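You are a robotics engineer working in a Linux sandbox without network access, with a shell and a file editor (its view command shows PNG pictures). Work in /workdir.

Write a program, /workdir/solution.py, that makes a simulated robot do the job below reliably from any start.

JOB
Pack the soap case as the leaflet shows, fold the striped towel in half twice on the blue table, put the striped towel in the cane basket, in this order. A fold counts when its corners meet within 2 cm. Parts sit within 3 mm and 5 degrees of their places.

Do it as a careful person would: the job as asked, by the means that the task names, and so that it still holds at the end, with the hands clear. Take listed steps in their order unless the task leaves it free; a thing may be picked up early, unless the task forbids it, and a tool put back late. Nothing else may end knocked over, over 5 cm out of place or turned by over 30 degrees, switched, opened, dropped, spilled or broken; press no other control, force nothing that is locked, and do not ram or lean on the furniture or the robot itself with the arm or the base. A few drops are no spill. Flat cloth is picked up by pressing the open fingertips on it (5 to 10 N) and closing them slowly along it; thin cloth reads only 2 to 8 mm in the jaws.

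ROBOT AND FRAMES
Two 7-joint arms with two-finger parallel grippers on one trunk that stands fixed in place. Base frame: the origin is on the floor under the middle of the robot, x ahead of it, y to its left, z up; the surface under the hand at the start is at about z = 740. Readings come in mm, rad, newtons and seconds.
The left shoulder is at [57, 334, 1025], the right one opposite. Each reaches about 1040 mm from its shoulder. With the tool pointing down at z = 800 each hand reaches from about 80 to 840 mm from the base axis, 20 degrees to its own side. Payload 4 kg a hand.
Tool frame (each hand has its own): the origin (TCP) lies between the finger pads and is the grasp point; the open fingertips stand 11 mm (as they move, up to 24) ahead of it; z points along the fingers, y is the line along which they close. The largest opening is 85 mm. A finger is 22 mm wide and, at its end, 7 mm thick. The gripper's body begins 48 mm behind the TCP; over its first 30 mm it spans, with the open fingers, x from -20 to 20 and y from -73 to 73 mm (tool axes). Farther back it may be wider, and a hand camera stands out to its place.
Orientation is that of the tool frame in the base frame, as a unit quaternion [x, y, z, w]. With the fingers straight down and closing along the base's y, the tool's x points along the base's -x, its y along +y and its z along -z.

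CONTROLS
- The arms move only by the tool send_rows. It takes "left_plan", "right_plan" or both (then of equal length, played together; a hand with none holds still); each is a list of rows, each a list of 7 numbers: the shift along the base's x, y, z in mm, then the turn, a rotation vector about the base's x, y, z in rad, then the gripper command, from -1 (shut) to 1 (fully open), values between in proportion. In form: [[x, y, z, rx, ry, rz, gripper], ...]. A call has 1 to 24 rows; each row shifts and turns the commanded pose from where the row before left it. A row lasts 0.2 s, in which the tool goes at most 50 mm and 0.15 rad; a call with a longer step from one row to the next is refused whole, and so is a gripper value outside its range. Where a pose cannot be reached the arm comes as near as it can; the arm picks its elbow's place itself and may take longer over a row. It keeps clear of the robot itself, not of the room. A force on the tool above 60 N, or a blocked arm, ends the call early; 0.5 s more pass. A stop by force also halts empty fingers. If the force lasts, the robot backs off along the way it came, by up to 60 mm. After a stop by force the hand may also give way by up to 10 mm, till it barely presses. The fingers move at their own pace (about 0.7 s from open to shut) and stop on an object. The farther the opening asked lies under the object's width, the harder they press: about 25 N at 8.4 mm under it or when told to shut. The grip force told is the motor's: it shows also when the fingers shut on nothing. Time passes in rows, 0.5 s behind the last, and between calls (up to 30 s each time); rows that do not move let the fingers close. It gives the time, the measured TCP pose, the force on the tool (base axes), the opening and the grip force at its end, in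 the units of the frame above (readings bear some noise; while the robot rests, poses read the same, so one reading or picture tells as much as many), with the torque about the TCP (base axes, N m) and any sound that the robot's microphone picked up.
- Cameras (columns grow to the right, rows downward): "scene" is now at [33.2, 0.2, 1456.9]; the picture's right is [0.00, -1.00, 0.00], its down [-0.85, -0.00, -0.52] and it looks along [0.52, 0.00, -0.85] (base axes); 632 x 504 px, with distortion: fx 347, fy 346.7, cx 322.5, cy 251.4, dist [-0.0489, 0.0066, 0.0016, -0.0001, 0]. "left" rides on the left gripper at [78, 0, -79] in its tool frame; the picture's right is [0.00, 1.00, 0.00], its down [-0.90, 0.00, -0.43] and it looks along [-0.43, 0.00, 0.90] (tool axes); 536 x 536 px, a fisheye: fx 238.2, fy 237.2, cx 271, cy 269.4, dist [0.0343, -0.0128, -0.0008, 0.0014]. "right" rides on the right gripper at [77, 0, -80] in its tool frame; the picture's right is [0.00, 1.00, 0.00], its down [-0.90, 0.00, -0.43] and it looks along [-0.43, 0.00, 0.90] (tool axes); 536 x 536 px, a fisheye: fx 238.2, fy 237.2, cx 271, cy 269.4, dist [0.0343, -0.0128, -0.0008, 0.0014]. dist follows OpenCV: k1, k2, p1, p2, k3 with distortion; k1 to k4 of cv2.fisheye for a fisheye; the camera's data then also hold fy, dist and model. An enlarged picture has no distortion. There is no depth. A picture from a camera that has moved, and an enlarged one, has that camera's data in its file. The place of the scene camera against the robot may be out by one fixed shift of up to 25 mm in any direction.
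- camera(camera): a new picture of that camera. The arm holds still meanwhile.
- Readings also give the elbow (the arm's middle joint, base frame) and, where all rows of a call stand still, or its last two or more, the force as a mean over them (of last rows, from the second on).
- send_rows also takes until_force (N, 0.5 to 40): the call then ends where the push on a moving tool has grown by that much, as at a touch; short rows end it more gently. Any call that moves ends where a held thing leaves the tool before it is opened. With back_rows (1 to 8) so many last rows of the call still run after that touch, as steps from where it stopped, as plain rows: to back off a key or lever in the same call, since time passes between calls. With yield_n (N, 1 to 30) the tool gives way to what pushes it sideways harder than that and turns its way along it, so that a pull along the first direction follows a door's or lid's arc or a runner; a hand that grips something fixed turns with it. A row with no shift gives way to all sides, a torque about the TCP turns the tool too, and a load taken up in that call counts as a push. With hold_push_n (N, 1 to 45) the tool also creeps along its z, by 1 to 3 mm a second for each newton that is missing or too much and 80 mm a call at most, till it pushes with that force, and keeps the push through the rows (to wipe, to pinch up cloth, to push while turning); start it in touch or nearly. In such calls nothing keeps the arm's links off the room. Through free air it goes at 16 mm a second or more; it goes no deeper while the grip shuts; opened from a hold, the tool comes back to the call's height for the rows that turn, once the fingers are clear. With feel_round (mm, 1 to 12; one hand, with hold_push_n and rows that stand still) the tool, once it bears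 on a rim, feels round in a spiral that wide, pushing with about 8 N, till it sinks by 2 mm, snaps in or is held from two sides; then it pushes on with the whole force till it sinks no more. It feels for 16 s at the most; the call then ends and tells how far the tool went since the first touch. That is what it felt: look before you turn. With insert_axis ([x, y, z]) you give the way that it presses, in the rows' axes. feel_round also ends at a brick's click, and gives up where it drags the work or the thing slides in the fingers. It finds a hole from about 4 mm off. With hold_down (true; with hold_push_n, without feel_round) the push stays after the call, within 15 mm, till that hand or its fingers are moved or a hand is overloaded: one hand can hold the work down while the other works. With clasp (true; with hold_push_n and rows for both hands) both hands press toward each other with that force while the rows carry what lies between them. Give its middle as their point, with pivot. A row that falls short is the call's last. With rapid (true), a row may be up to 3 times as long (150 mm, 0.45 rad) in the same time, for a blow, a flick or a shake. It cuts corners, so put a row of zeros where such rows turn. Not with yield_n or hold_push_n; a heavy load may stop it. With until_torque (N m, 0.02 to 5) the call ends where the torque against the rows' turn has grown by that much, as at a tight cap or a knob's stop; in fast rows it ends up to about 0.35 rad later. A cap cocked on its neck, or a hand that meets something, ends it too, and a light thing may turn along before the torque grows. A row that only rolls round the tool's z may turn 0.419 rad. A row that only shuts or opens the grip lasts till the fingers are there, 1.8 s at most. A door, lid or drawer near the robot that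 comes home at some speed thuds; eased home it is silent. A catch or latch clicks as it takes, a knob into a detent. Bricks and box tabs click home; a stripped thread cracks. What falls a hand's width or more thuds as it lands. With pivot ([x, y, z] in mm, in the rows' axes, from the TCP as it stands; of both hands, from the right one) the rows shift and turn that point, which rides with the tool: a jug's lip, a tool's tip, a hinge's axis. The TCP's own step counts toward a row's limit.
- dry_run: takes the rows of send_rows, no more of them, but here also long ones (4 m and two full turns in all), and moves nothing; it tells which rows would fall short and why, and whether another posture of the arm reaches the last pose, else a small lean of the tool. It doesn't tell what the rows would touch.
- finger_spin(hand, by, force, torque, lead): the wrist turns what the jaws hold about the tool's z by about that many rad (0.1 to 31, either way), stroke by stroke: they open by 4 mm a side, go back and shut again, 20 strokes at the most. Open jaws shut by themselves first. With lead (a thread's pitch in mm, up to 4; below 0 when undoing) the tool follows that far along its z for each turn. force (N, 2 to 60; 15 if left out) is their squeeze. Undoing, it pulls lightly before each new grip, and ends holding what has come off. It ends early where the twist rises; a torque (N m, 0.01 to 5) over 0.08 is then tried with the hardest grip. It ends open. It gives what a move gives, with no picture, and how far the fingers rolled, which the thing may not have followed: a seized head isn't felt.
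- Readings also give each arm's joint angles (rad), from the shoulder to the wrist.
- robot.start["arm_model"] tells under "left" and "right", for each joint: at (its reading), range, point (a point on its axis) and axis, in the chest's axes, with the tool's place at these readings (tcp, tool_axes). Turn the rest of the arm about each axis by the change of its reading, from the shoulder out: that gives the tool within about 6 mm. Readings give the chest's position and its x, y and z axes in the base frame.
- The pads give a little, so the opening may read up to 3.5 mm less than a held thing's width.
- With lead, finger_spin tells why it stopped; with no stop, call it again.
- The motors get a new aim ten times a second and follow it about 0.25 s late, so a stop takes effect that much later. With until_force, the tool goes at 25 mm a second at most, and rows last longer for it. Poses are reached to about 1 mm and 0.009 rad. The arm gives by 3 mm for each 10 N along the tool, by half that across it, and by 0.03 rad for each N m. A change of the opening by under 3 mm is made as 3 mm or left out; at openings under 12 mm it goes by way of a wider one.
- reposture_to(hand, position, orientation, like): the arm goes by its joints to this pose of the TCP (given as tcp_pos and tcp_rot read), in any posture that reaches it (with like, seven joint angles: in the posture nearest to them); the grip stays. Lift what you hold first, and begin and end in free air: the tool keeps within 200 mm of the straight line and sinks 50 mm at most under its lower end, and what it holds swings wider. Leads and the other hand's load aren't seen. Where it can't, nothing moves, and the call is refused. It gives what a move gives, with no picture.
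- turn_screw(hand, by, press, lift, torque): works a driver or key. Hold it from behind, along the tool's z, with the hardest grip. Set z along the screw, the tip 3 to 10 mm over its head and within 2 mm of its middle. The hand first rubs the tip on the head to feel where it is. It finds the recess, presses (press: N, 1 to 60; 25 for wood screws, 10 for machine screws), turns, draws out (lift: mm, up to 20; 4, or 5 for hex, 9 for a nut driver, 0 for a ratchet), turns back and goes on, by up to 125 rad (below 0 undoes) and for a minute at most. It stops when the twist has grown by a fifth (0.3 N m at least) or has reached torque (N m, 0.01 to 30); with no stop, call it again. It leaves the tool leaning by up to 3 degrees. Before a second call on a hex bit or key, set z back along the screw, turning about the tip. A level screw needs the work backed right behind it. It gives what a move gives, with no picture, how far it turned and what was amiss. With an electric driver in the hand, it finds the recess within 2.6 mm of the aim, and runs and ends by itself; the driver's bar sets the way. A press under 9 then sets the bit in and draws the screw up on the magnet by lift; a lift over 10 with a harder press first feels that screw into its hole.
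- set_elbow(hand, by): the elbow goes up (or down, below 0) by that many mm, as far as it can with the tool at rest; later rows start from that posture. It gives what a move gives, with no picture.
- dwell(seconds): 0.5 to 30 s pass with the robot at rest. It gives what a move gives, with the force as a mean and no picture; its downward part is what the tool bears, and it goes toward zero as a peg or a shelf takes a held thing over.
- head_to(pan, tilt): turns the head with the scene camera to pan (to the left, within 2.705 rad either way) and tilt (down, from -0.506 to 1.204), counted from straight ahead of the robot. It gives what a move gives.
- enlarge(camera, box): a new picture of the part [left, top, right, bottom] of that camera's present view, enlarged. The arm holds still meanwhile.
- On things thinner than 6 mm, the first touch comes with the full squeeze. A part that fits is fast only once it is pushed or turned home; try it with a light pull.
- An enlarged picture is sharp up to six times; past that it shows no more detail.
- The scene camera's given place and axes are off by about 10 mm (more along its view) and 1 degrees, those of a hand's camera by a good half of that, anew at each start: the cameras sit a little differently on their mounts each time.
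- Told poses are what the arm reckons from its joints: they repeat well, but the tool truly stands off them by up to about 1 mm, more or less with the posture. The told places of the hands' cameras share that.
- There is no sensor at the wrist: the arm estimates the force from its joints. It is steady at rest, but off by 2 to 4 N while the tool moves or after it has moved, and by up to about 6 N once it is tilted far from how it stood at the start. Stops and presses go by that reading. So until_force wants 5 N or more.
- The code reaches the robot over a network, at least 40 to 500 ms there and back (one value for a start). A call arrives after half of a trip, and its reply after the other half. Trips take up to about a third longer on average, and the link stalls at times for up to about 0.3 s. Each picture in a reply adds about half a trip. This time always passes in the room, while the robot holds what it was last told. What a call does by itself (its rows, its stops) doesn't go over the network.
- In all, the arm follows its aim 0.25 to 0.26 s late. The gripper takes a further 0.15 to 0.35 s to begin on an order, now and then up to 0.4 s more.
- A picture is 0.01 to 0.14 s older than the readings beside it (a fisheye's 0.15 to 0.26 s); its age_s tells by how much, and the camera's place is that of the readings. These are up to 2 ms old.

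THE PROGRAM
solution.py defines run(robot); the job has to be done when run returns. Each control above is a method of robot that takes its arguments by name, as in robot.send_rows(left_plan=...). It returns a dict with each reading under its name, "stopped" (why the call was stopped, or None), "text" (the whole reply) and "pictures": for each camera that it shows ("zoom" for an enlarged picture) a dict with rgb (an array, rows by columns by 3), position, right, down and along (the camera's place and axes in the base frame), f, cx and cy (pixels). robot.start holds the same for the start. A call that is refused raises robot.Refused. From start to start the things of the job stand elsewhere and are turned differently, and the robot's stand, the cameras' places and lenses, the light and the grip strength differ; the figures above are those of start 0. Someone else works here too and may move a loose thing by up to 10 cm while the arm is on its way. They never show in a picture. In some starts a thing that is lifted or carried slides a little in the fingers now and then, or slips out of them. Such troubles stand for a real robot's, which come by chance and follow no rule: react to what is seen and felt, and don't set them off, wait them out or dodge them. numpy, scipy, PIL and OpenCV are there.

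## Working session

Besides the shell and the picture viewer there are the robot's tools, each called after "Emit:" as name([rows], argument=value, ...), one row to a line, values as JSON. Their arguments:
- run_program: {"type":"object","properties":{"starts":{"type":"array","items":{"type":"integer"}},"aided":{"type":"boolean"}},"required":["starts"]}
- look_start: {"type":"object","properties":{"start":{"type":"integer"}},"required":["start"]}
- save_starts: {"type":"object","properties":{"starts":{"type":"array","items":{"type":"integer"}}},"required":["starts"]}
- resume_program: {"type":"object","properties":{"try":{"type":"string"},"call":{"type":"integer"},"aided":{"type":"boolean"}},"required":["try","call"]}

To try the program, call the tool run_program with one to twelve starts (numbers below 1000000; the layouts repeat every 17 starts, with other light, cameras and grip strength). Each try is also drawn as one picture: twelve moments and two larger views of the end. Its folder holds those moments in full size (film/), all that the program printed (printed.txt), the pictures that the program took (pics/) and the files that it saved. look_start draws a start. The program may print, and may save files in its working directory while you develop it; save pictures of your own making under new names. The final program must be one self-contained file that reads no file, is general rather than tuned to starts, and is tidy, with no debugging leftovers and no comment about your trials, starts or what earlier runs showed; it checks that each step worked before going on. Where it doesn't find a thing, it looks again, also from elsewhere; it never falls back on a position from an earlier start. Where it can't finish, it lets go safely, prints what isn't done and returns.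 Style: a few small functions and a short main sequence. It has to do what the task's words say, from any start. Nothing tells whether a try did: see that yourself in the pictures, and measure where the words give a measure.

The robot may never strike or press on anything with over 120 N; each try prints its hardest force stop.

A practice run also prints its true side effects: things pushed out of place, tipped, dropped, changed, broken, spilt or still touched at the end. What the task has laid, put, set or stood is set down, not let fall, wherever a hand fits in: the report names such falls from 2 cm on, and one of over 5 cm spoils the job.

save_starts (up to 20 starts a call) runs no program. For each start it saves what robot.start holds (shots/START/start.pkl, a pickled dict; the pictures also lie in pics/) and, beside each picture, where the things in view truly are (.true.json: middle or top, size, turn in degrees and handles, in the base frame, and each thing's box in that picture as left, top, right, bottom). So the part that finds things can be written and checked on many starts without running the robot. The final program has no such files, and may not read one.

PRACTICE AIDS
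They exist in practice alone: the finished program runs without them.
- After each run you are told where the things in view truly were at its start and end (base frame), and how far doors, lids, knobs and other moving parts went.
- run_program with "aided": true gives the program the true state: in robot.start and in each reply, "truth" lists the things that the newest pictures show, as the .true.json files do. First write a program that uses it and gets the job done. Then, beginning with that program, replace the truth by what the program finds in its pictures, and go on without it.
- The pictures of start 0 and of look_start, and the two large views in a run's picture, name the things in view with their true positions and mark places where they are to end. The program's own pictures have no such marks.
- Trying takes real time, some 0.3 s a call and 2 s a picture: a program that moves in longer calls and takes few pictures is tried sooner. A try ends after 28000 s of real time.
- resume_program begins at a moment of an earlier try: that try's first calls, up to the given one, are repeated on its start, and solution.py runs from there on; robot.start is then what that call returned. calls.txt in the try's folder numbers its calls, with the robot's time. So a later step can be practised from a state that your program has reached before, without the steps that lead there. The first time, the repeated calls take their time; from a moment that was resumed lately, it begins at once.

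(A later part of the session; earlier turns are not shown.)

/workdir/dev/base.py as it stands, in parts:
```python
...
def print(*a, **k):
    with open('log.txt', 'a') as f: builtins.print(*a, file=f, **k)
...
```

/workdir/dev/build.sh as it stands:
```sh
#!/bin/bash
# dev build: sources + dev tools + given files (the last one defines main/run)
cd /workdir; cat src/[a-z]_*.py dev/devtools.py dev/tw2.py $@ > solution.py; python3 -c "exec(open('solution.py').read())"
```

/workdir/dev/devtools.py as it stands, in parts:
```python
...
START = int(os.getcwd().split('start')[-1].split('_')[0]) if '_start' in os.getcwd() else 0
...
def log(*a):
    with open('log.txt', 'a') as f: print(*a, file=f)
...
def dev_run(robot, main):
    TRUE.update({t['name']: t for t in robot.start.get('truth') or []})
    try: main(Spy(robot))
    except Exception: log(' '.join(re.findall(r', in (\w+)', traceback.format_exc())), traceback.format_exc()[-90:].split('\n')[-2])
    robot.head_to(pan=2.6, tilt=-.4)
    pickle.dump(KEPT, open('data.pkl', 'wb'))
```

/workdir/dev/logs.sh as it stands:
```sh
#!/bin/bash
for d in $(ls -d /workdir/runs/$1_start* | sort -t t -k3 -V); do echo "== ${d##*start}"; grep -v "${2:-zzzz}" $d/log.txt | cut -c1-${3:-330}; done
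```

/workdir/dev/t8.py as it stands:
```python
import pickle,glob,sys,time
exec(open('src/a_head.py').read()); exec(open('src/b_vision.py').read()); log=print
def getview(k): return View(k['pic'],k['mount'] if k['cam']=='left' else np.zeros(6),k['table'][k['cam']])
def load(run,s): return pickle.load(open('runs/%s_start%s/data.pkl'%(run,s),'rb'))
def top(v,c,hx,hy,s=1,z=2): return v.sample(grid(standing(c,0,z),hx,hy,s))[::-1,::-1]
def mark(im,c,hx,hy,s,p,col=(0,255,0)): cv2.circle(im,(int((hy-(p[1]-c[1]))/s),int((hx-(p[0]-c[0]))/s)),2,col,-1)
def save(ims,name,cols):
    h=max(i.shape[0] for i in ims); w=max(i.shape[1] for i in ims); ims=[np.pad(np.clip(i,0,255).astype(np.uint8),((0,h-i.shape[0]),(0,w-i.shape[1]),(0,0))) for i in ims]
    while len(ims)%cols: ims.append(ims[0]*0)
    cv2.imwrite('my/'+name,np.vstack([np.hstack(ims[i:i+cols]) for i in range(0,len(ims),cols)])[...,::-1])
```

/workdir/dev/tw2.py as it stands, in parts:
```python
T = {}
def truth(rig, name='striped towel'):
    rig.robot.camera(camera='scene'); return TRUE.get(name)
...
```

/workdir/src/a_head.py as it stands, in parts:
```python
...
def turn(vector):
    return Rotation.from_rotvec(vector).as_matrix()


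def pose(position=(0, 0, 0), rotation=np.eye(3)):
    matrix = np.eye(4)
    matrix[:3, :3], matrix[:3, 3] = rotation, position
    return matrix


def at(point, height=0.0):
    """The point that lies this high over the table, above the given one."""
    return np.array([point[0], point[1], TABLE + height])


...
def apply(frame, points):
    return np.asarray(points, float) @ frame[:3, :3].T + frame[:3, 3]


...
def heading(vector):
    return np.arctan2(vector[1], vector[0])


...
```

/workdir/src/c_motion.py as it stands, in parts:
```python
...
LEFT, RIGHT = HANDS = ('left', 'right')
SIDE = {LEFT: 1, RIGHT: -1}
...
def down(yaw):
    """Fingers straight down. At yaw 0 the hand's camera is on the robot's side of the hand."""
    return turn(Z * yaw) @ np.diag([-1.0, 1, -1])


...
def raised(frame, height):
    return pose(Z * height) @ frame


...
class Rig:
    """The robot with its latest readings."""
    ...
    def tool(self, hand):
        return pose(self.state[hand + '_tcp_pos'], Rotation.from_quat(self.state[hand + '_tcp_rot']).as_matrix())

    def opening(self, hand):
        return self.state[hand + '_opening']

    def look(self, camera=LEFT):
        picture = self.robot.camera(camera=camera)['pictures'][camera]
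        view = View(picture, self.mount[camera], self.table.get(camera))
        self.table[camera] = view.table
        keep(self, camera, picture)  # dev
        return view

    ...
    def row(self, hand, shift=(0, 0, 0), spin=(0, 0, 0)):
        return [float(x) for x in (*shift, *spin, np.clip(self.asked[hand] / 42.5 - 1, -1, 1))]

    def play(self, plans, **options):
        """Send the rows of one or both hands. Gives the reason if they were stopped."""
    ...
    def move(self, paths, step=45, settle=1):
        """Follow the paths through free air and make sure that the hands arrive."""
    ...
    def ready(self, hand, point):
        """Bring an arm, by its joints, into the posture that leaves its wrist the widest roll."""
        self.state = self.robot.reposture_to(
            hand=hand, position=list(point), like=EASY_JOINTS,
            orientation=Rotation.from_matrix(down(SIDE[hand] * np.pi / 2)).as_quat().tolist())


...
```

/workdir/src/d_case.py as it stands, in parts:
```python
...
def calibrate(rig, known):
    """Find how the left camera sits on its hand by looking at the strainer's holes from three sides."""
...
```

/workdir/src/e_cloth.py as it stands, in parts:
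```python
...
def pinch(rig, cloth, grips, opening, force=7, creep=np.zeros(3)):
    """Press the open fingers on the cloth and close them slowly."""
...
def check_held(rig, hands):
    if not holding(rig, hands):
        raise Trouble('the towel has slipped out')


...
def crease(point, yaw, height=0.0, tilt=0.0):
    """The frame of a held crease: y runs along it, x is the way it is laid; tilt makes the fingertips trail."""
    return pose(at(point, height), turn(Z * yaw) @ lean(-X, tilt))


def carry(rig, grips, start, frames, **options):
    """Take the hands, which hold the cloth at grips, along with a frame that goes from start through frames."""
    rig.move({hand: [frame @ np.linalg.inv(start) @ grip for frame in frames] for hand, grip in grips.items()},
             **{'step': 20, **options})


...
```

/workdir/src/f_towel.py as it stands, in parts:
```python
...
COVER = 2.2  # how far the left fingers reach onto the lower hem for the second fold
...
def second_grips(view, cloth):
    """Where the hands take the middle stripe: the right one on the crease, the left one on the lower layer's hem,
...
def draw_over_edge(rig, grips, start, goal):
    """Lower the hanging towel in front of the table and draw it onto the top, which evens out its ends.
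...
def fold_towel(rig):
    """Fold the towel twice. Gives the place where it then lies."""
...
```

View /workdir/my/a1.png

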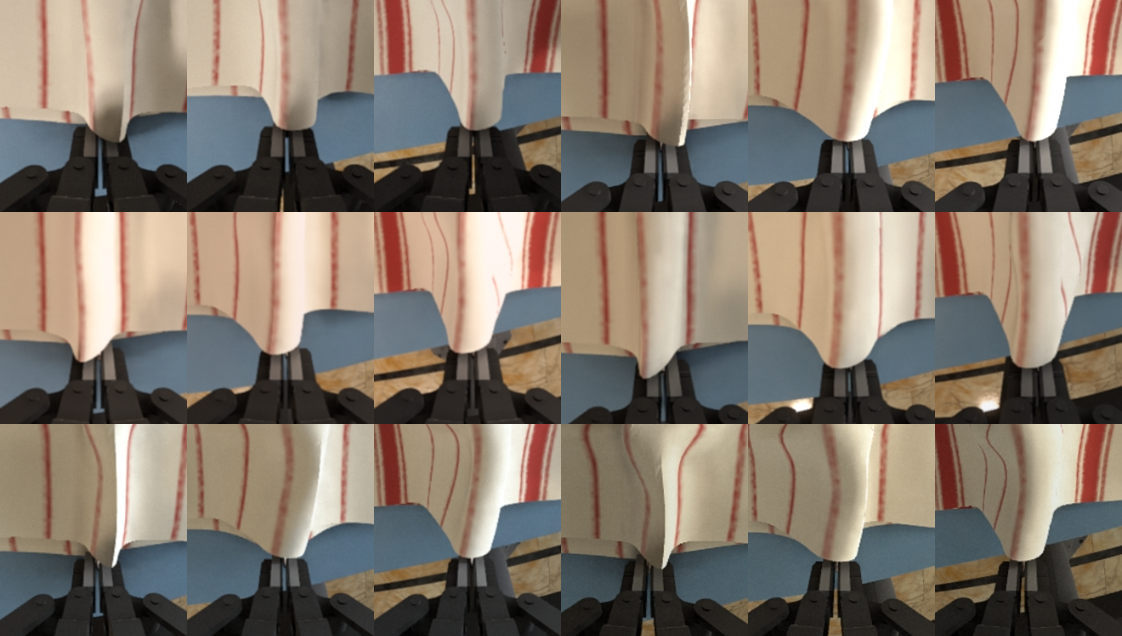

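```bash
cd /workdir; cat > dev/m6.py <<'E'
def state(rig, tag):
    c = np.array(truth(rig)['own_corners'], float); nl, nr, fr, fl = c
    log('  %s L(z%d,y%d) R(z%d,y%d) F(z%d,y%d) o%.1f' % (tag, nl[2]-fl[2], nl[1]-fl[1], nr[2]-fr[2], nr[1]-fr[1], fr[2]-fl[2], fr[1]-fl[1], rig.opening(LEFT)))
def yawed(g, a):
    tips = apply(g, Z*24); return pose(tips, turn(Z*a)) @ pose(-tips) @ g
def second_fold(rig, cloth, view, edge):
    across, along = cloth.frame[:3, 0], cloth.frame[:3, 1]
    points, grips = second_grips(view, cloth)
    beside = {hand: at(points[hand] + Y * 130 * SIDE[hand], 140) for hand in HANDS}
    rig.move({hand: [pose(beside[hand], down(2.4 * SIDE[hand])), pose(beside[hand], grips[hand][:3, :3])] for hand in HANDS}, settle=0)
    pinch(rig, cloth, grips, 48)
    grips = {LEFT: grips[LEFT], RIGHT: pose(across * 4) @ grips[RIGHT]}
    start = crease(sum(points.values()) / 2, heading(along))
    origin, goal = start[:3, 3], at((edge + 48, max(cloth.frame[1, 3], .8 * (edge - 427))))
    rig.move({hand: [raised(rig.tool(hand), 30)] for hand in HANDS}, step=15, settle=0)
    G = {LEFT: grips[LEFT], RIGHT: yawed(grips[RIGHT], T['yaw'])}
    carry(rig, G, start, [crease(origin + (goal - origin) * share, heading(along) * (1 - share), 205 * up) for share, up
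                              in ((0, .3), (.05, .55), (.15, .8), (.3, 1), (.5, 1), (.75, 1), (1, 1))], settle=3)
    state(rig, 'lift %.2f' % T['yaw']); rig.look(LEFT)
    def hang(a, h=205, x=0, whole=0): carry(rig, {LEFT: grips[LEFT], RIGHT: yawed(grips[RIGHT], a)}, start, [crease(goal+X*x, whole, h)], settle=3)
    hang(0); state(rig, 'straight'); rig.look(LEFT)
    for a in T['seq']:
        try:
            if a == 'touch': hang(0, 165)
            elif a == 'wipe': hang(0, 205, 110); carry(rig, grips, start, [crease(goal+X*60, 0, 140), crease(goal-X*40, 0, 130), crease(goal-X*75, 0, 205)])
            else: hang(a, whole=max(-a-.2, 0))
        except Trouble: log('   short')
        hang(0); state(rig, str(a))
    rig.look(LEFT); check_held(rig, grips)
    draw_over_edge(rig, grips, start, goal)
    return goal + X * 105
def main(robot):
    global COVER
    rig = Rig(robot); V = START//17 % 12; COVER = 4
    T.update(yaw=[-.3, .3, -.15][V % 3], seq=[[-.45, .45, 'wipe'], [-.45, 'wipe', .45], [-.45, 'touch', .45], ['touch', -.45, .3]][V//3])
    rig.ready(RIGHT, (420, -380, 1040)); rig.ready(LEFT, (520, 340, 1040))
    calibrate(rig, {}); fold_towel(rig)
def run(robot): dev_run(robot, main)
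E
dev/build.sh dev/m6.py; python3 -c "print([3468+V*17+l for V,l in enumerate([0,1,2,3,4,5,7,8,9,10,12,13])])"
```

```text
[3468, 3486, 3504, 3522, 3540, 3558, 3577, 3595, 3613, 3631, 3650, 3668]
```

Emit:
run_program(starts=[3468,3486,3504,3522,3540,3558,3577,3595,3613,3631,3650,3668], aided=true)

```text
start 3468: the program ran to its end; ended at 156 s after 69 calls; force stops 0; side effects: none; picture: runs/052_start3468/film.png
truly, at the start (base frame, mm): copper soap case middle [551.0, 253.0, 756.0], turned -86.0 degrees; soap strainer middle [434.0, 226.0, 761.0], turned -87.0 degrees; laurel soap middle [609.0, 496.0, 757.0], turned 88.0 degrees; rose soap middle [688.0, 474.0, 757.0], turned 161.0 degrees; pumice stone middle [716.0, 380.0, 757.0], turned -65.0 degrees; henna pot middle [366.0, 207.0, 757.0], turned 81.0 degrees; copper case lid middle [733.0, 247.0, 769.0], turned -90.0 degrees; striped towel middle [547.0, -65.0, 741.0], its own corners [[410.0, 145.0, 748.0], [401.0, -255.0, 741.0], [678.0, -270.0, 741.0], [686.0, 131.0, 741.0]], 100% lying open; blue table top [700.0, -20.0, 740.0], turned -90.0 degrees; hamam basket top [604.0, -418.0, 745.0], turned -89.0 degrees; cane basket middle [604.0, -418.0, 760.0], turned -89.0 degrees
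truly, at the end (base frame, mm): copper soap case middle [551.0, 253.0, 756.0], turned -86.0 degrees; soap strainer middle [434.0, 226.0, 761.0], turned -87.0 degrees; henna pot middle [366.0, 207.0, 757.0], turned 81.0 degrees; copper case lid middle [733.0, 247.0, 769.0], turned -90.0 degrees; striped towel middle [511.0, -72.0, 746.0], its own corners [[412.0, -10.0, 741.0], [413.0, -14.0, 746.0], [415.0, -4.0, 743.0], [414.0, -15.0, 743.0]], 27% lying open; blue table top [700.0, -20.0, 740.0], turned -90.0 degrees; hamam basket top [604.0, -418.0, 745.0], turned -89.0 degrees; cane basket middle [604.0, -418.0, 760.0], turned -89.0 degrees

start 3486: the program ran to its end; ended at 147 s after 71 calls; force stops 0; side effects: none; picture: runs/052_start3486/film.png
truly, at the start (base frame, mm): copper soap case middle [564.0, 272.0, 756.0], turned -94.0 degrees; soap strainer middle [435.0, 306.0, 761.0], turned -103.0 degrees; laurel soap middle [773.0, 286.0, 757.0], turned 14.0 degrees; rose soap middle [566.0, 430.0, 757.0], turned -101.0 degrees; pumice stone middle [734.0, 439.0, 757.0], turned 49.0 degrees; henna pot middle [675.0, 502.0, 757.0], turned -1.0 degrees; copper case lid middle [678.0, 273.0, 769.0], turned -85.0 degrees; striped towel middle [596.0, -67.0, 741.0], its own corners [[427.0, 121.0, 741.0], [480.0, -277.0, 741.0], [756.0, -250.0, 741.0], [703.0, 147.0, 741.0]], 100% lying open; blue table top [700.0, -20.0, 740.0], turned -90.0 degrees; hamam basket top [542.0, -418.0, 745.0], turned -85.0 degrees
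truly, at the end (base frame, mm): copper soap case middle [564.0, 272.0, 756.0], turned -94.0 degrees; soap strainer middle [435.0, 306.0, 761.0], turned -103.0 degrees; copper case lid middle [678.0, 273.0, 769.0], turned -85.0 degrees; striped towel middle [512.0, -68.0, 745.0], its own corners [[417.0, -1.0, 741.0], [417.0, -7.0, 746.0], [417.0, 0.0, 744.0], [417.0, -11.0, 743.0]], 27% lying open; blue table top [700.0, -20.0, 740.0], turned -90.0 degrees; hamam basket top [542.0, -418.0, 745.0], turned -85.0 degrees; cane basket middle [542.0, -418.0, 760.0], turned -85.0 degrees

start 3504: the program ran to its end; ended at 132 s after 68 calls; force stops 0; side effects: none; picture: runs/052_start3504/film.png
truly, at the start (base frame, mm): copper soap case middle [592.0, 217.0, 756.0], turned -88.0 degrees; soap strainer middle [460.0, 210.0, 761.0], turned -83.0 degrees; laurel soap middle [662.0, 382.0, 757.0], turned -109.0 degrees; rose soap middle [531.0, 424.0, 757.0], turned -54.0 degrees; pumice stone middle [444.0, 364.0, 757.0], turned 18.0 degrees; henna pot middle [701.0, 439.0, 757.0], turned 90.0 degrees; copper case lid middle [752.0, 269.0, 769.0], turned -87.0 degrees; striped towel middle [599.0, -119.0, 741.0], its own corners [[448.0, 84.0, 741.0], [464.0, -317.0, 741.0], [742.0, -316.0, 741.0], [725.0, 84.0, 741.0]], 100% lying open; blue table top [750.0, -70.0, 740.0], turned -90.0 degrees; hamam basket top [655.0, -466.0, 745.0], turned -82.0 degrees
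truly, at the end (base frame, mm): copper soap case middle [592.0, 217.0, 756.0], turned -88.0 degrees; soap strainer middle [460.0, 210.0, 761.0], turned -83.0 degrees; laurel soap middle [662.0, 382.0, 757.0], turned -109.0 degrees; rose soap middle [531.0, 424.0, 757.0], turned -54.0 degrees; pumice stone middle [444.0, 364.0, 757.0], turned 18.0 degrees; copper case lid middle [752.0, 269.0, 769.0], turned -87.0 degrees; striped towel middle [564.0, -29.0, 747.0], its own corners [[458.0, 19.0, 741.0], [478.0, 42.0, 743.0], [465.0, 32.0, 744.0], [464.0, 21.0, 743.0]], 25% lying open; blue table top [750.0, -70.0, 740.0], turned -90.0 degrees; hamam basket top [655.0, -466.0, 745.0], turned -82.0 degrees; cane basket middle [655.0, -466.0, 760.0], turned -82.0 degrees

start 3522: the program ran to its end; ended at 140 s after 65 calls; force stops 0; side effects: none; picture: runs/052_start3522/film.png
truly, at the start (base frame, mm): copper soap case middle [598.0, 331.0, 756.0], turned -93.0 degrees; soap strainer middle [463.0, 303.0, 761.0], turned 115.0 degrees; laurel soap middle [531.0, 466.0, 757.0], turned -72.0 degrees; rose soap middle [514.0, 555.0, 757.0], turned -40.0 degrees; pumice stone middle [610.0, 552.0, 757.0], turned 90.0 degrees; henna pot middle [444.0, 484.0, 757.0], turned 111.0 degrees; copper case lid middle [746.0, 337.0, 769.0], turned -100.0 degrees; striped towel middle [653.0, -6.0, 741.0], its own corners [[502.0, 197.0, 741.0], [518.0, -204.0, 741.0], [796.0, -203.0, 741.0], [779.0, 197.0, 741.0]], 100% lying open; blue table top [750.0, 30.0, 740.0], turned -90.0 degrees; hamam basket top [573.0, -345.0, 745.0], turned -84.0 degrees; cane basket middle [573.0, -345.0, 760.0], turned -84.0 degrees
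truly, at the end (base frame, mm): copper soap case middle [598.0, 331.0, 756.0], turned -93.0 degrees; soap strainer middle [463.0, 303.0, 761.0], turned 115.0 degrees; laurel soap middle [531.0, 466.0, 757.0], turned -72.0 degrees; rose soap middle [514.0, 555.0, 757.0], turned -40.0 degrees; henna pot middle [444.0, 484.0, 757.0], turned 111.0 degrees; copper case lid middle [746.0, 337.0, 769.0], turned -100.0 degrees; striped towel middle [562.0, -14.0, 747.0], its own corners [[461.0, 46.0, 741.0], [463.0, 42.0, 746.0], [465.0, 51.0, 744.0], [462.0, 37.0, 743.0]], 26% lying open; blue table top [750.0, 30.0, 740.0], turned -90.0 degrees; hamam basket top [573.0, -345.0, 745.0], turned -84.0 degrees; cane basket middle [573.0, -345.0, 760.0], turned -84.0 degrees

start 3540: the program ran to its end; ended at 154 s after 71 calls; force stops 0; side effects: none; picture: runs/052_start3540/film.png
truly, at the start (base frame, mm): copper soap case middle [604.0, 452.0, 756.0], turned -171.0 degrees; soap strainer middle [535.0, 155.0, 761.0], turned 7.0 degrees; laurel soap middle [531.0, 298.0, 757.0], turned -133.0 degrees; rose soap middle [756.0, 441.0, 757.0], turned 122.0 degrees; pumice stone middle [808.0, 344.0, 757.0], turned -121.0 degrees; henna pot middle [732.0, 341.0, 757.0], turned 23.0 degrees; copper case lid middle [719.0, 194.0, 769.0], turned 88.0 degrees; striped towel middle [620.0, -111.0, 741.0], its own corners [[466.0, 90.0, 741.0], [488.0, -311.0, 741.0], [765.0, -306.0, 741.0], [743.0, 95.0, 741.0]], 100% lying open; blue table top [750.0, -70.0, 740.0], turned -90.0 degrees; hamam basket top [683.0, -460.0, 745.0], turned -87.0 degrees
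truly, at the end (base frame, mm): copper soap case middle [604.0, 452.0, 756.0], turned -171.0 degrees; soap strainer middle [535.0, 155.0, 761.0], turned 7.0 degrees; laurel soap middle [531.0, 298.0, 757.0], turned -133.0 degrees; henna pot middle [732.0, 341.0, 757.0], turned 23.0 degrees; copper case lid middle [719.0, 194.0, 769.0], turned 88.0 degrees; striped towel middle [562.0, -31.0, 745.0], its own corners [[464.0, 33.0, 741.0], [465.0, 26.0, 746.0], [466.0, 35.0, 744.0], [465.0, 27.0, 743.0]], 27% lying open; blue table top [750.0, -70.0, 740.0], turned -90.0 degrees; hamam basket top [683.0, -460.0, 745.0], turned -87.0 degrees; cane basket middle [683.0, -460.0, 760.0], turned -87.0 degrees

start 3558: the program ran to its end; ended at 144 s after 70 calls; force stops 0; side effects: none; picture: runs/052_start3558/film.png
truly, at the start (base frame, mm): copper soap case middle [550.0, 194.0, 756.0], turned 87.0 degrees; soap strainer middle [416.0, 240.0, 761.0], turned -97.0 degrees; laurel soap middle [443.0, 425.0, 757.0], turned -107.0 degrees; rose soap middle [628.0, 339.0, 757.0], turned -164.0 degrees; pumice stone middle [716.0, 350.0, 757.0], turned -43.0 degrees; henna pot middle [512.0, 373.0, 757.0], turned 172.0 degrees; copper case lid middle [685.0, 169.0, 769.0], turned -70.0 degrees; striped towel middle [536.0, -146.0, 741.0], its own corners [[374.0, 48.0, 741.0], [412.0, -351.0, 741.0], [689.0, -335.0, 741.0], [650.0, 63.0, 741.0]], 100% lying open; blue table top [700.0, -120.0, 740.0], turned -90.0 degrees; hamam basket top [624.0, -521.0, 745.0], turned -67.0 degrees; cane basket middle [624.0, -521.0, 760.0], turned -67.0 degrees
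truly, at the end (base frame, mm): copper soap case middle [550.0, 194.0, 756.0], turned 87.0 degrees; soap strainer middle [416.0, 240.0, 761.0], turned -97.0 degrees; laurel soap middle [443.0, 425.0, 757.0], turned -107.0 degrees; rose soap middle [628.0, 339.0, 757.0], turned -164.0 degrees; henna pot middle [512.0, 373.0, 757.0], turned 172.0 degrees; copper case lid middle [685.0, 169.0, 769.0], turned -70.0 degrees; striped towel middle [511.0, -72.0, 746.0], its own corners [[412.0, -11.0, 741.0], [412.0, -19.0, 746.0], [413.0, -10.0, 744.0], [414.0, -17.0, 743.0]], 27% lying open; blue table top [700.0, -120.0, 740.0], turned -90.0 degrees; hamam basket top [624.0, -521.0, 745.0], turned -67.0 degrees; cane basket middle [624.0, -521.0, 760.0], turned -67.0 degrees

start 3577: the program ran to its end; ended at 151 s after 69 calls; force stops 0; side effects: none; picture: runs/052_start3577/film.png
truly, at the start (base frame, mm): copper soap case middle [597.0, 359.0, 756.0], turned -86.0 degrees; soap strainer middle [480.0, 360.0, 761.0], turned -109.0 degrees; laurel soap middle [562.0, 544.0, 757.0], turned 179.0 degrees; rose soap middle [734.0, 557.0, 757.0], turned 60.0 degrees; pumice stone middle [446.0, 528.0, 757.0], turned 8.0 degrees; henna pot middle [625.0, 553.0, 757.0], turned -151.0 degrees; copper case lid middle [732.0, 356.0, 769.0], turned -109.0 degrees; striped towel middle [600.0, 1.0, 741.0], its own corners [[441.0, 198.0, 741.0], [473.0, -202.0, 741.0], [750.0, -191.0, 741.0], [718.0, 209.0, 741.0]], 100% lying open; blue table top [750.0, 30.0, 740.0], turned -90.0 degrees; hamam basket top [680.0, -337.0, 745.0], turned -94.0 degrees; cane basket middle [680.0, -337.0, 760.0], turned -94.0 degrees
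truly, at the end (base frame, mm): copper soap case middle [597.0, 359.0, 756.0], turned -86.0 degrees; soap strainer middle [480.0, 360.0, 761.0], turned -109.0 degrees; laurel soap middle [562.0, 544.0, 757.0], turned 179.0 degrees; pumice stone middle [446.0, 528.0, 757.0], turned 8.0 degrees; copper case lid middle [732.0, 356.0, 769.0], turned -109.0 degrees; striped towel middle [562.0, -8.0, 745.0], its own corners [[462.0, 53.0, 741.0], [465.0, 51.0, 746.0], [463.0, 56.0, 744.0], [464.0, 45.0, 743.0]], 27% lying open; blue table top [750.0, 30.0, 740.0], turned -90.0 degrees; hamam basket top [680.0, -337.0, 745.0], turned -94.0 degrees; cane basket middle [680.0, -337.0, 760.0], turned -94.0 degrees

start 3595: the program ran to its end; ended at 138 s after 67 calls; force stops 0; side effects: none; picture: runs/052_start3595/film.png
truly, at the start (base frame, mm): copper soap case middle [539.0, 154.0, 756.0], turned -87.0 degrees; soap strainer middle [435.0, 165.0, 761.0], turned -97.0 degrees; laurel soap middle [749.0, 412.0, 757.0], turned -21.0 degrees; rose soap middle [604.0, 386.0, 757.0], turned 101.0 degrees; pumice stone middle [540.0, 321.0, 757.0], turned -22.0 degrees; henna pot middle [666.0, 335.0, 757.0], turned 7.0 degrees; copper case lid middle [674.0, 178.0, 769.0], turned -83.0 degrees; striped towel middle [560.0, -150.0, 741.0], its own corners [[393.0, 40.0, 741.0], [441.0, -358.0, 741.0], [718.0, -335.0, 741.0], [669.0, 63.0, 741.0]], 100% lying open; blue table top [700.0, -120.0, 740.0], turned -90.0 degrees; hamam basket top [581.0, -533.0, 745.0], turned -73.0 degrees; cane basket middle [581.0, -533.0, 760.0], turned -73.0 degrees
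truly, at the end (base frame, mm): copper soap case middle [539.0, 154.0, 756.0], turned -87.0 degrees; soap strainer middle [435.0, 165.0, 761.0], turned -97.0 degrees; pumice stone middle [540.0, 321.0, 757.0], turned -22.0 degrees; copper case lid middle [674.0, 178.0, 769.0], turned -83.0 degrees; striped towel middle [509.0, -66.0, 746.0], its own corners [[412.0, -5.0, 741.0], [414.0, -4.0, 746.0], [414.0, 3.0, 744.0], [413.0, -7.0, 743.0]], 26% lying open; blue table top [700.0, -120.0, 740.0], turned -90.0 degrees; hamam basket top [581.0, -533.0, 745.0], turned -73.0 degrees; cane basket middle [581.0, -533.0, 760.0], turned -73.0 degrees

start 3613: the program ran to its end; ended at 132 s after 66 calls; force stops 0; side effects: none; picture: runs/052_start3613/film.png
truly, at the start (base frame, mm): copper soap case middle [604.0, 203.0, 756.0], turned -99.0 degrees; soap strainer middle [486.0, 213.0, 761.0], turned -100.0 degrees; laurel soap middle [537.0, 351.0, 757.0], turned -83.0 degrees; rose soap middle [580.0, 443.0, 757.0], turned 174.0 degrees; pumice stone middle [673.0, 423.0, 757.0], turned 94.0 degrees; henna pot middle [474.0, 421.0, 757.0], turned -168.0 degrees; copper case lid middle [751.0, 197.0, 769.0], turned -70.0 degrees; striped towel middle [649.0, -118.0, 741.0], its own corners [[498.0, 85.0, 741.0], [514.0, -316.0, 741.0], [791.0, -316.0, 741.0], [775.0, 85.0, 741.0]], 100% lying open; blue table top [750.0, -70.0, 740.0], turned -90.0 degrees; hamam basket top [635.0, -458.0, 745.0], turned -76.0 degrees; cane basket middle [635.0, -458.0, 760.0], turned -76.0 degrees
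truly, at the end (base frame, mm): copper soap case middle [604.0, 203.0, 756.0], turned -99.0 degrees; soap strainer middle [486.0, 213.0, 761.0], turned -100.0 degrees; laurel soap middle [537.0, 351.0, 757.0], turned -83.0 degrees; rose soap middle [580.0, 443.0, 757.0], turned 174.0 degrees; henna pot middle [474.0, 421.0, 757.0], turned -168.0 degrees; copper case lid middle [751.0, 197.0, 769.0], turned -70.0 degrees; striped towel middle [566.0, -29.0, 745.0], its own corners [[469.0, 30.0, 741.0], [472.0, 34.0, 746.0], [476.0, 45.0, 742.0], [470.0, 29.0, 743.0]], 27% lying open; blue table top [750.0, -70.0, 740.0], turned -90.0 degrees; hamam basket top [635.0, -458.0, 745.0], turned -76.0 degrees; cane basket middle [635.0, -458.0, 760.0], turned -76.0 degrees

start 3631: the program ran to its end; ended at 141 s after 69 calls; force stops 0; side effects: none; picture: runs/052_start3631/film.png
truly, at the start (base frame, mm): copper soap case middle [564.0, 225.0, 756.0], turned -99.0 degrees; soap strainer middle [462.0, 183.0, 761.0], turned -91.0 degrees; laurel soap middle [552.0, 416.0, 757.0], turned 91.0 degrees; rose soap middle [751.0, 453.0, 757.0], turned -118.0 degrees; pumice stone middle [632.0, 416.0, 757.0], turned -154.0 degrees; henna pot middle [432.0, 358.0, 757.0], turned 63.0 degrees; copper case lid middle [709.0, 248.0, 769.0], turned -86.0 degrees; striped towel middle [600.0, -112.0, 741.0], its own corners [[462.0, 100.0, 741.0], [453.0, -301.0, 741.0], [730.0, -318.0, 741.0], [739.0, 83.0, 741.0]], 100% lying open; blue table top [700.0, -70.0, 740.0], turned -90.0 degrees; hamam basket top [562.0, -476.0, 745.0], turned -104.0 degrees; cane basket middle [562.0, -476.0, 760.0], turned -104.0 degrees
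truly, at the end (base frame, mm): copper soap case middle [564.0, 225.0, 756.0], turned -99.0 degrees; soap strainer middle [462.0, 183.0, 761.0], turned -91.0 degrees; laurel soap middle [552.0, 416.0, 757.0], turned 91.0 degrees; henna pot middle [432.0, 358.0, 757.0], turned 63.0 degrees; copper case lid middle [709.0, 248.0, 769.0], turned -86.0 degrees; striped towel middle [509.0, -69.0, 747.0], its own corners [[408.0, -16.0, 741.0], [410.0, -16.0, 745.0], [412.0, -4.0, 743.0], [410.0, -12.0, 742.0]], 27% lying open; blue table top [700.0, -70.0, 740.0], turned -90.0 degrees; hamam basket top [562.0, -476.0, 745.0], turned -104.0 degrees; cane basket middle [562.0, -476.0, 760.0], turned -104.0 degrees

start 3650: the program ran to its end; ended at 144 s after 74 calls; force stops 0; side effects: none; picture: runs/052_start3650/film.png
truly, at the start (base frame, mm): copper soap case middle [561.0, 268.0, 756.0], turned -88.0 degrees; soap strainer middle [438.0, 326.0, 761.0], turned -87.0 degrees; laurel soap middle [561.0, 397.0, 757.0], turned -87.0 degrees; rose soap middle [515.0, 510.0, 757.0], turned -37.0 degrees; pumice stone middle [653.0, 439.0, 757.0], turned -3.0 degrees; henna pot middle [718.0, 461.0, 757.0], turned -87.0 degrees; copper case lid middle [671.0, 265.0, 769.0], turned -89.0 degrees; striped towel middle [604.0, -62.0, 741.0], its own corners [[438.0, 128.0, 741.0], [485.0, -270.0, 741.0], [761.0, -247.0, 741.0], [714.0, 151.0, 741.0]], 100% lying open; blue table top [700.0, -20.0, 740.0], turned -90.0 degrees; hamam basket top [653.0, -432.0, 745.0], turned -103.0 degrees; cane basket middle [653.0, -432.0, 760.0], turned -103.0 degrees
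truly, at the end (base frame, mm): copper soap case middle [561.0, 268.0, 756.0], turned -88.0 degrees; soap strainer middle [465.0, 248.0, 761.0], turned -87.0 degrees; laurel soap middle [561.0, 397.0, 757.0], turned -87.0 degrees; copper case lid middle [671.0, 265.0, 769.0], turned -89.0 degrees; striped towel middle [511.0, -70.0, 745.0], its own corners [[412.0, -7.0, 741.0], [413.0, -18.0, 746.0], [415.0, -10.0, 743.0], [413.0, -13.0, 743.0]], 27% lying open; blue table top [700.0, -20.0, 740.0], turned -90.0 degrees; hamam basket top [653.0, -432.0, 745.0], turned -103.0 degrees; cane basket middle [653.0, -432.0, 760.0], turned -103.0 degrees

start 3668: the program ran to its end; ended at 159 s after 69 calls; force stops 0; side effects: none; picture: runs/052_start3668/film.png
truly, at the start (base frame, mm): copper soap case middle [553.0, 304.0, 756.0], turned -85.0 degrees; soap strainer middle [430.0, 349.0, 761.0], turned -88.0 degrees; laurel soap middle [607.0, 453.0, 757.0], turned 169.0 degrees; rose soap middle [679.0, 471.0, 757.0], turned -117.0 degrees; pumice stone middle [594.0, 540.0, 757.0], turned -21.0 degrees; henna pot middle [511.0, 464.0, 757.0], turned 57.0 degrees; copper case lid middle [670.0, 315.0, 769.0], turned -90.0 degrees; striped towel middle [594.0, -16.0, 741.0], its own corners [[430.0, 176.0, 741.0], [473.0, -223.0, 741.0], [749.0, -203.0, 741.0], [706.0, 195.0, 741.0]], 100% lying open; blue table top [700.0, 30.0, 740.0], turned -90.0 degrees; hamam basket top [562.0, -390.0, 745.0], turned -71.0 degrees; leaflet middle [885.0, 197.0, 873.0], turned -82.0 degrees; cane basket middle [562.0, -390.0, 760.0], turned -71.0 degrees
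truly, at the end (base frame, mm): copper soap case middle [553.0, 304.0, 756.0], turned -85.0 degrees; soap strainer middle [430.0, 349.0, 761.0], turned -88.0 degrees; laurel soap middle [607.0, 453.0, 757.0], turned 169.0 degrees; henna pot middle [511.0, 464.0, 757.0], turned 57.0 degrees; copper case lid middle [670.0, 315.0, 769.0], turned -90.0 degrees; striped towel middle [512.0, -25.0, 745.0], its own corners [[415.0, 42.0, 741.0], [415.0, 31.0, 746.0], [416.0, 38.0, 744.0], [416.0, 34.0, 743.0]], 26% lying open; blue table top [700.0, 30.0, 740.0], turned -90.0 degrees; hamam basket top [562.0, -390.0, 745.0], turned -71.0 degrees; cane basket middle [562.0, -390.0, 760.0], turned -71.0 degrees
```

```bash
cd /workdir; dev/logs.sh 052 "pinch\|seen\|mount\|stop\|^      \|fold1\|unmoved\|WHY" 100
```

```text
== 3468
  lift -0.30 L(z-1,y10) R(z5,y-2) F(z1,y1) o1.9
  straight L(z-1,y10) R(z3,y-5) F(z2,y1) o1.9
  -0.45 L(z-1,y9) R(z3,y-5) F(z2,y0) o1.9
  0.45 L(z-1,y8) R(z3,y-6) F(z2,y1) o1.9
  wipe L(z0,y9) R(z3,y-8) F(z2,y1) o1.9
  144 fold2 NL(-2,1,0) NR(0,-3,5) FR(2,7,2) FL(0,-4,2) top 27 S 11
== 3486
  lift 0.30 L(z0,y14) R(z3,y-7) F(z1,y3) o2.4
  straight L(z0,y12) R(z3,y-5) F(z1,y1) o2.4
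  -0.45 L(z-1,y12) R(z3,y-3) F(z1,y1) o2.0
  0.45 L(z-1,y11) R(z3,y-6) F(z1,y1) o2.0
  wipe L(z0,y13) R(z3,y-8) F(z1,y3) o2.0
  136 fold2 NL(0,4,0) NR(0,-2,5) FR(0,5,3) FL(0,-6,2) top 22 S 11
== 3504
  lift -0.15 L(z-2,y12) R(z17,y11) F(z0,y4) o1.9
  straight L(z-1,y12) R(z15,y10) F(z2,y5) o1.9
  -0.45 L(z-6,y4) R(z17,y13) F(z2,y3) o1.9
  0.45 L(z-7,y1) R(z18,y14) F(z2,y2) o1.9
  wipe L(z-8,y-1) R(z19,y11) F(z2,y3) o1.9
  121 fold2 NL(-8,-10,0) NR(12,14,2) FR(-1,4,3) FL(-2,-8,2) top 36 S 31
== 3522
  lift -0.30 L(z0,y11) R(z6,y-3) F(z1,y2) o2.0
  straight L(z0,y11) R(z5,y-3) F(z1,y1) o2.0
  -0.45 L(z0,y11) R(z4,y-4) F(z1,y0) o2.0
  wipe L(z1,y13) R(z3,y-6) F(z2,y1) o2.0
  0.45 L(z1,y11) R(z2,y-5) F(z3,y2) o2.0
  128 fold2 NL(-2,2,0) NR(0,-2,5) FR(2,7,3) FL(-1,-7,2) top 30 S 14
== 3540
  lift 0.30 L(z-1,y10) R(z5,y-6) F(z-1,y1) o2.4
  straight L(z0,y11) R(z5,y-5) F(z0,y0) o2.4
  -0.45 L(z-1,y10) R(z3,y-5) F(z1,y1) o2.4
  wipe L(z-1,y11) R(z3,y-7) F(z1,y0) o2.4
  0.45 L(z-1,y11) R(z2,y-9) F(z2,y0) o2.4
  142 fold2 NL(-1,3,0) NR(0,-4,5) FR(1,5,3) FL(0,-3,2) top 26 S 9
== 3558
  lift -0.15 L(z-1,y11) R(z7,y-2) F(z-2,y-1) o2.4
  straight L(z-2,y11) R(z5,y-1) F(z-1,y-1) o2.4
  -0.45 L(z-2,y10) R(z4,y-4) F(z-1,y-2) o2.4
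  wipe L(z-1,y11) R(z3,y-6) F(z1,y0) o2.4
  0.45 L(z-2,y10) R(z2,y-9) F(z0,y1) o2.4
  132 fold2 NL(-1,3,0) NR(-1,-5,5) FR(0,4,3) FL(1,-3,2) top 27 S 9
== 3577
  lift -0.30 L(z-2,y11) R(z6,y-2) F(z0,y1) o1.9
  straight L(z0,y13) R(z4,y-4) F(z1,y2) o1.9
  -0.45 L(z-1,y12) R(z3,y-4) F(z1,y1) o1.9
  touch L(z-1,y12) R(z4,y-3) F(z1,y2) o1.9
  0.45 L(z-1,y11) R(z6,y-3) F(z-1,y2) o1.9
  138 fold2 NL(-2,2,0) NR(2,0,5) FR(0,5,3) FL(0,-6,2) top 23 S 11
== 3595
  lift 0.30 L(z0,y10) R(z4,y-6) F(z2,y4) o2.0
  straight L(z0,y11) R(z4,y-6) F(z2,y3) o2.0
  -0.45 L(z-1,y12) R(z3,y-5) F(z2,y2) o2.0
  touch L(z-1,y11) R(z2,y-5) F(z1,y2) o2.0
  0.45 L(z0,y13) R(z4,y-4) F(z0,y3) o2.0
  126 fold2 NL(-1,-2,0) NR(1,-1,5) FR(1,6,3) FL(0,-4,2) top 28 S 10
== 3613
  lift -0.15 L(z0,y13) R(z5,y-2) F(z1,y2) o2.0
  straight L(z-1,y14) R(z3,y-4) F(z1,y2) o2.0
  -0.45 L(z0,y13) R(z3,y-5) F(z2,y1) o2.0
  touch L(z0,y13) R(z2,y-4) F(z3,y3) o2.0
  0.45 L(z0,y10) R(z2,y-4) F(z3,y2) o2.0
  120 fold2 NL(-3,-4,0) NR(0,0,5) FR(4,10,1) FL(-2,-6,2) top 23 S 17
== 3631
  lift -0.30 L(z-1,y7) R(z6,y-3) F(z0,y-2) o1.9
  straight L(z0,y7) R(z4,y-5) F(z2,y-1) o1.9
  touch L(z0,y6) R(z4,y-6) F(z1,y-3) o1.9
  -0.45 L(z0,y5) R(z4,y-7) F(z1,y-5) o1.9
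  0.3 L(z0,y4) R(z3,y-8) F(z1,y-4) o1.9
  129 fold2 NL(-2,-4,0) NR(0,-4,4) FR(2,8,2) FL(0,0,1) top 27 S 13
== 3650
  lift 0.30 L(z1,y20) R(z4,y-6) F(z0,y1) o1.9
  straight L(z0,y18) R(z4,y-8) F(z0,y-1) o1.9
  touch L(z0,y17) R(z3,y-6) F(z1,y-1) o1.9
  -0.45 L(z1,y16) R(z3,y-6) F(z1,y-3) o1.9
  0.3 L(z0,y15) R(z3,y-4) F(z1,y-4) o1.9
  132 fold2 NL(-1,5,0) NR(0,-6,5) FR(2,2,2) FL(0,-1,2) top 23 S 12
== 3668
  lift -0.15 L(z-1,y14) R(z5,y-1) F(z-1,y-2) o2.3
  straight L(z-1,y15) R(z4,y-2) F(z0,y-2) o2.3
  touch L(z0,y14) R(z4,y-1) F(z1,y-3) o2.3
  -0.45 L(z-1,y11) R(z3,y-3) F(z0,y-4) o2.3
  0.3 L(z-1,y11) R(z3,y-3) F(z0,y-4) o2.3
  146 fold2 NL(0,6,0) NR(0,-5,5) FR(0,2,3) FL(0,-2,2) top 21 S 12
```

```bash
cd /workdir; cat > dev/t15.py <<'E'
exec(open('dev/t8.py').read())
ims=[]
for s in (3504,3558,3486,3468):
    K=[k for k in load('052',s) if k['tag'].startswith('second_fold/')]
    for k in (K[0],K[2]): ims.append(cv2.resize(np.asarray(k['pic']['rgb'])[70:370,170:370],None,fx=1.35,fy=1.35))
save(ims,'a1.png',4)
E
python3 dev/t15.py; grep "pinch\|fold1" runs/052_start*/log.txt | grep -A1 fold1 | grep -v "^--" | cut -c15-110 | paste - - | sed 's/log.txt//g; s/top.*pinch//'
```

```text
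3468/:  74 fold1 NL(1,208,1) NR(-4,-194,1) FR(1,-207,0) FL(2,194,0)  (1.9, 30.4) (4.2, 8.8)
3486/:  72 fold1 NL(1,207,1) NR(-3,-194,1) FR(1,-207,0) FL(1,194,0)  (3.6, 2.0) (3.6, 21.3)
3504/:  58 fold1 NL(0,207,1) NR(-3,-194,1) FR(2,-205,0) FL(1,192,0)  (1.9, 27.3) (3.2, 26.7)
3522/:  71 fold1 NL(-1,207,1) NR(-4,-194,1) FR(1,-205,0) FL(4,192,0)  (2.0, 36.3) (3.2, 36.3)
3540/:  74 fold1 NL(2,208,1) NR(-3,-194,1) FR(0,-207,0) FL(1,194,0)  (2.4, 22.9) (4.8, 3.2)
3558/:  69 fold1 NL(1,208,0) NR(-4,-194,1) FR(1,-207,0) FL(2,193,0)  (2.4, 22.2) (3.6, 21.8)
3577/:  73 fold1 NL(0,207,1) NR(-4,-194,1) FR(1,-206,0) FL(3,193,0)  (2.5, 23.6) (4.3, 4.6)
3595/:  63 fold1 NL(1,207,1) NR(-4,-194,1) FR(0,-207,0) FL(2,194,0)  (2.0, 32.5) (4.4, 6.1)
3613/:  61 fold1 NL(1,207,2) NR(-4,-195,1) FR(-1,-206,0) FL(3,194,0)  (2.0, 44.5) (3.2, 43.1)
3631/:  67 fold1 NL(2,207,8) NR(-2,-194,1) FR(1,-207,0) FL(0,194,0)  (1.9, 35.9) (4.1, 8.9)
3650/:  78 fold1 NL(-1,207,1) NR(-1,-194,1) FR(2,-207,0) FL(0,194,0)  (1.9, 38.4) (2.9, 40.9)
3668/:  82 fold1 NL(0,208,1) NR(-3,-195,1) FR(1,-207,0) FL(2,194,0)  (2.3, 20.4) (3.6, 23.1)
```

View /workdir/my/a1.png

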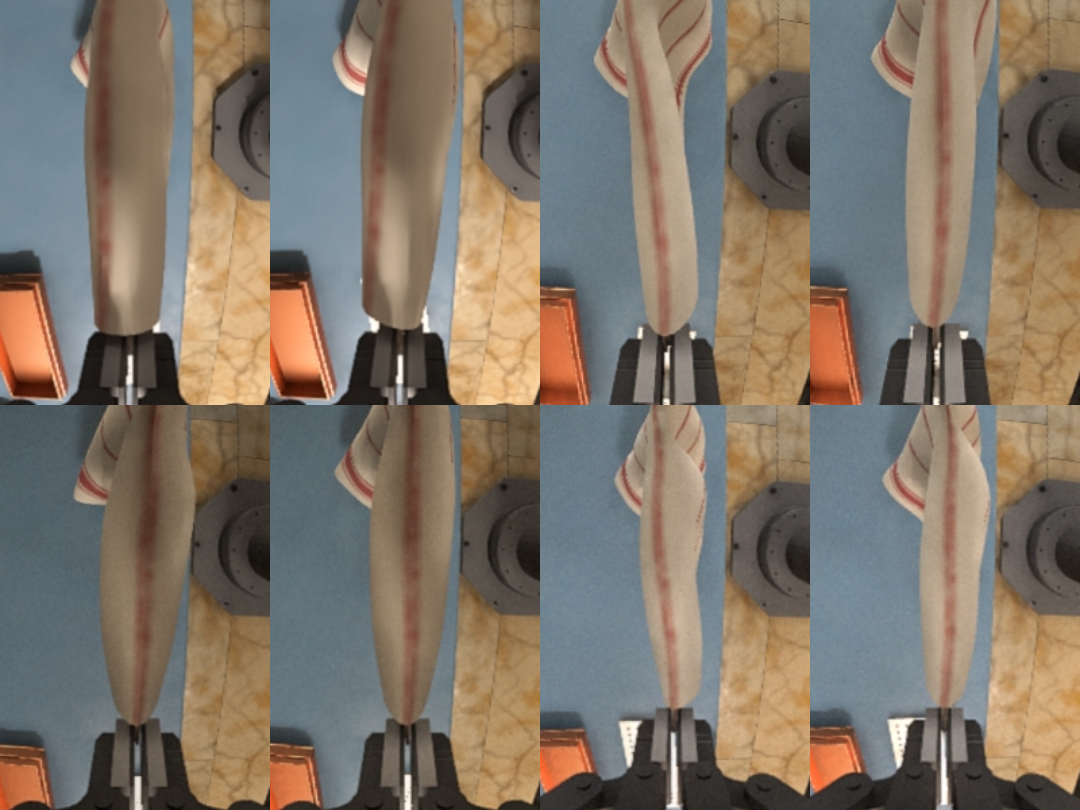

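```bash
cd /workdir; sed -n '36,56p' runs/052_start3504/calls.txt | cut -c1-110; cat > dev/r1.py <<'E'
def state(rig, tag):
    c = np.array(truth(rig)['own_corners'], float); nl, nr, fr, fl = c
    log('  %s L(z%d,y%d) R(z%d,y%d) F(z%d,y%d) o%.1f %.1f' % (tag, nl[2]-fl[2], nl[1]-fl[1], nr[2]-fr[2], nr[1]-fr[1], fr[2]-fl[2], fr[1]-fl[1], rig.opening(LEFT), rig.opening(RIGHT))); rig.look(LEFT)
    return nr[2]-fr[2]
def about(p, v): return pose(p, turn(v)) @ pose(-p)
def main(robot):
    rig = Rig(robot); rig.asked = {h: 0 for h in HANDS}
    G = {h: rig.tool(h) for h in HANDS}; P = {h: apply(G[h], Z*24) for h in HANDS}
    def go(l=np.eye(4), r=np.eye(4), step=20):
        try: rig.move({LEFT: [l@G[LEFT]], RIGHT: [r@G[RIGHT]]}, step=step, settle=3)
        except Trouble: log('short')
    def both(*frames): rig.move({h: [f@G[h] for f in frames] for h in HANDS}, step=20, settle=3)
    def flick(*steps): rig.play({h: [rig.row(h, s) for s in steps]+[rig.row(h)]*8 for h in HANDS}, rapid=True)
    d = np.linalg.norm(P[LEFT]-P[RIGHT])
    M = {'Rup': lambda: go(r=pose(Z*60+Y*14)), 'Lup': lambda: go(l=pose(Z*60-Y*14)), 'slack': lambda: go(r=pose(Y*25)),
         'roll+': lambda: go(l=about(P[LEFT], Y*.5)), 'roll-': lambda: go(l=about(P[LEFT], -Y*.5)),
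         'hop': lambda: flick(Z*100, -Z*100, 0*Z), 'flick': lambda: flick(X*140, -X*30, -X*30),
         'lay': lambda: both(pose(X*160), pose(X*110-Z*80), pose(X*0-Z*170), pose(-X*30-Z*170), pose(X*40-Z*100), pose(X*100))}
    state(rig, 'start')
    for name in SEQ:
        M[name](); go()
        if state(rig, name) < 8: break
def run(robot): dev_run(robot, main)
SEQ = ['Rup', 'slack', 'roll+', 'roll-', 'Lup', 'hop', 'flick', 'lay']
E
dev/build.sh dev/r1.py
```

```text
36 70.5 s send_rows
37 72.7 s send_rows
38 81.0 s send_rows
39 82.6 s send_rows
40 84.1 s send_rows
41 86.3 s send_rows
42 87.5 s send_rows
43 92.4 s send_rows
44 92.5 s camera
45 92.5 s camera
46 94.1 s send_rows
47 94.2 s camera
48 94.2 s camera
49 95.8 s send_rows
50 97.4 s send_rows
51 97.4 s camera
52 99.4 s send_rows
53 101.4 s send_rows
54 101.4 s camera
55 103.8 s send_rows
56 107.7 s send_rows
```

Emit:
resume_program(try="052_start3504", call=48, aided=true)

```text
start 3504: the program ran to its end; ended at 138 s after 36 calls; force stops 0; side effects: hamam towel is still touched; picture: runs/053_start3504/film.png
truly, at the start (base frame, mm): copper soap case middle [592.0, 217.0, 756.0], turned -88.0 degrees; soap strainer middle [460.0, 210.0, 761.0], turned -83.0 degrees; laurel soap middle [662.0, 382.0, 757.0], turned -109.0 degrees; rose soap middle [531.0, 424.0, 757.0], turned -54.0 degrees; pumice stone middle [444.0, 364.0, 757.0], turned 18.0 degrees; henna pot middle [701.0, 439.0, 757.0], turned 90.0 degrees; copper case lid middle [752.0, 269.0, 769.0], turned -87.0 degrees; striped towel middle [599.0, -119.0, 741.0], its own corners [[448.0, 84.0, 741.0], [464.0, -317.0, 741.0], [742.0, -316.0, 741.0], [725.0, 84.0, 741.0]], 100% lying open; blue table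 top [750.0, -70.0, 740.0], turned -90.0 degrees; hamam basket top [655.0, -466.0, 745.0], turned -82.0 degrees
truly, at the end (base frame, mm): copper soap case middle [592.0, 217.0, 756.0], turned -88.0 degrees; soap strainer middle [460.0, 210.0, 761.0], turned -83.0 degrees; laurel soap middle [662.0, 382.0, 757.0], turned -109.0 degrees; copper case lid middle [752.0, 269.0, 769.0], turned -87.0 degrees; striped towel middle [452.0, -26.0, 861.0], its own corners [[465.0, 27.0, 754.0], [451.0, 44.0, 782.0], [451.0, 37.0, 765.0], [458.0, 32.0, 762.0]], 7% lying open; blue table top [750.0, -70.0, 740.0], turned -90.0 degrees
```

```bash
cd /workdir; d=$(ls -dt runs/* | head -1); echo $d; cut -c1-200 $d/log.txt
```

```text
runs/053_start3504
  start L(z-1,y13) R(z15,y11) F(z2,y5) o1.9 3.2
  Rup L(z-11,y-8) R(z18,y15) F(z2,y4) o1.9 3.2
  slack L(z-13,y-9) R(z22,y18) F(z1,y5) o1.9 3.2
  roll+ L(z-14,y-12) R(z18,y13) F(z4,y8) o1.9 3.2
  roll- L(z-14,y-13) R(z18,y13) F(z2,y5) o1.9 3.2
  Lup L(z-16,y-11) R(z17,y10) F(z2,y6) o1.9 3.2
  hop L(z-15,y-15) R(z17,y10) F(z3,y5) o1.9 3.2
  flick L(z-16,y-17) R(z16,y10) F(z3,y4) o1.9 3.2
  lay L(z-8,y-5) R(z17,y7) F(z2,y5) o1.9 3.2
```

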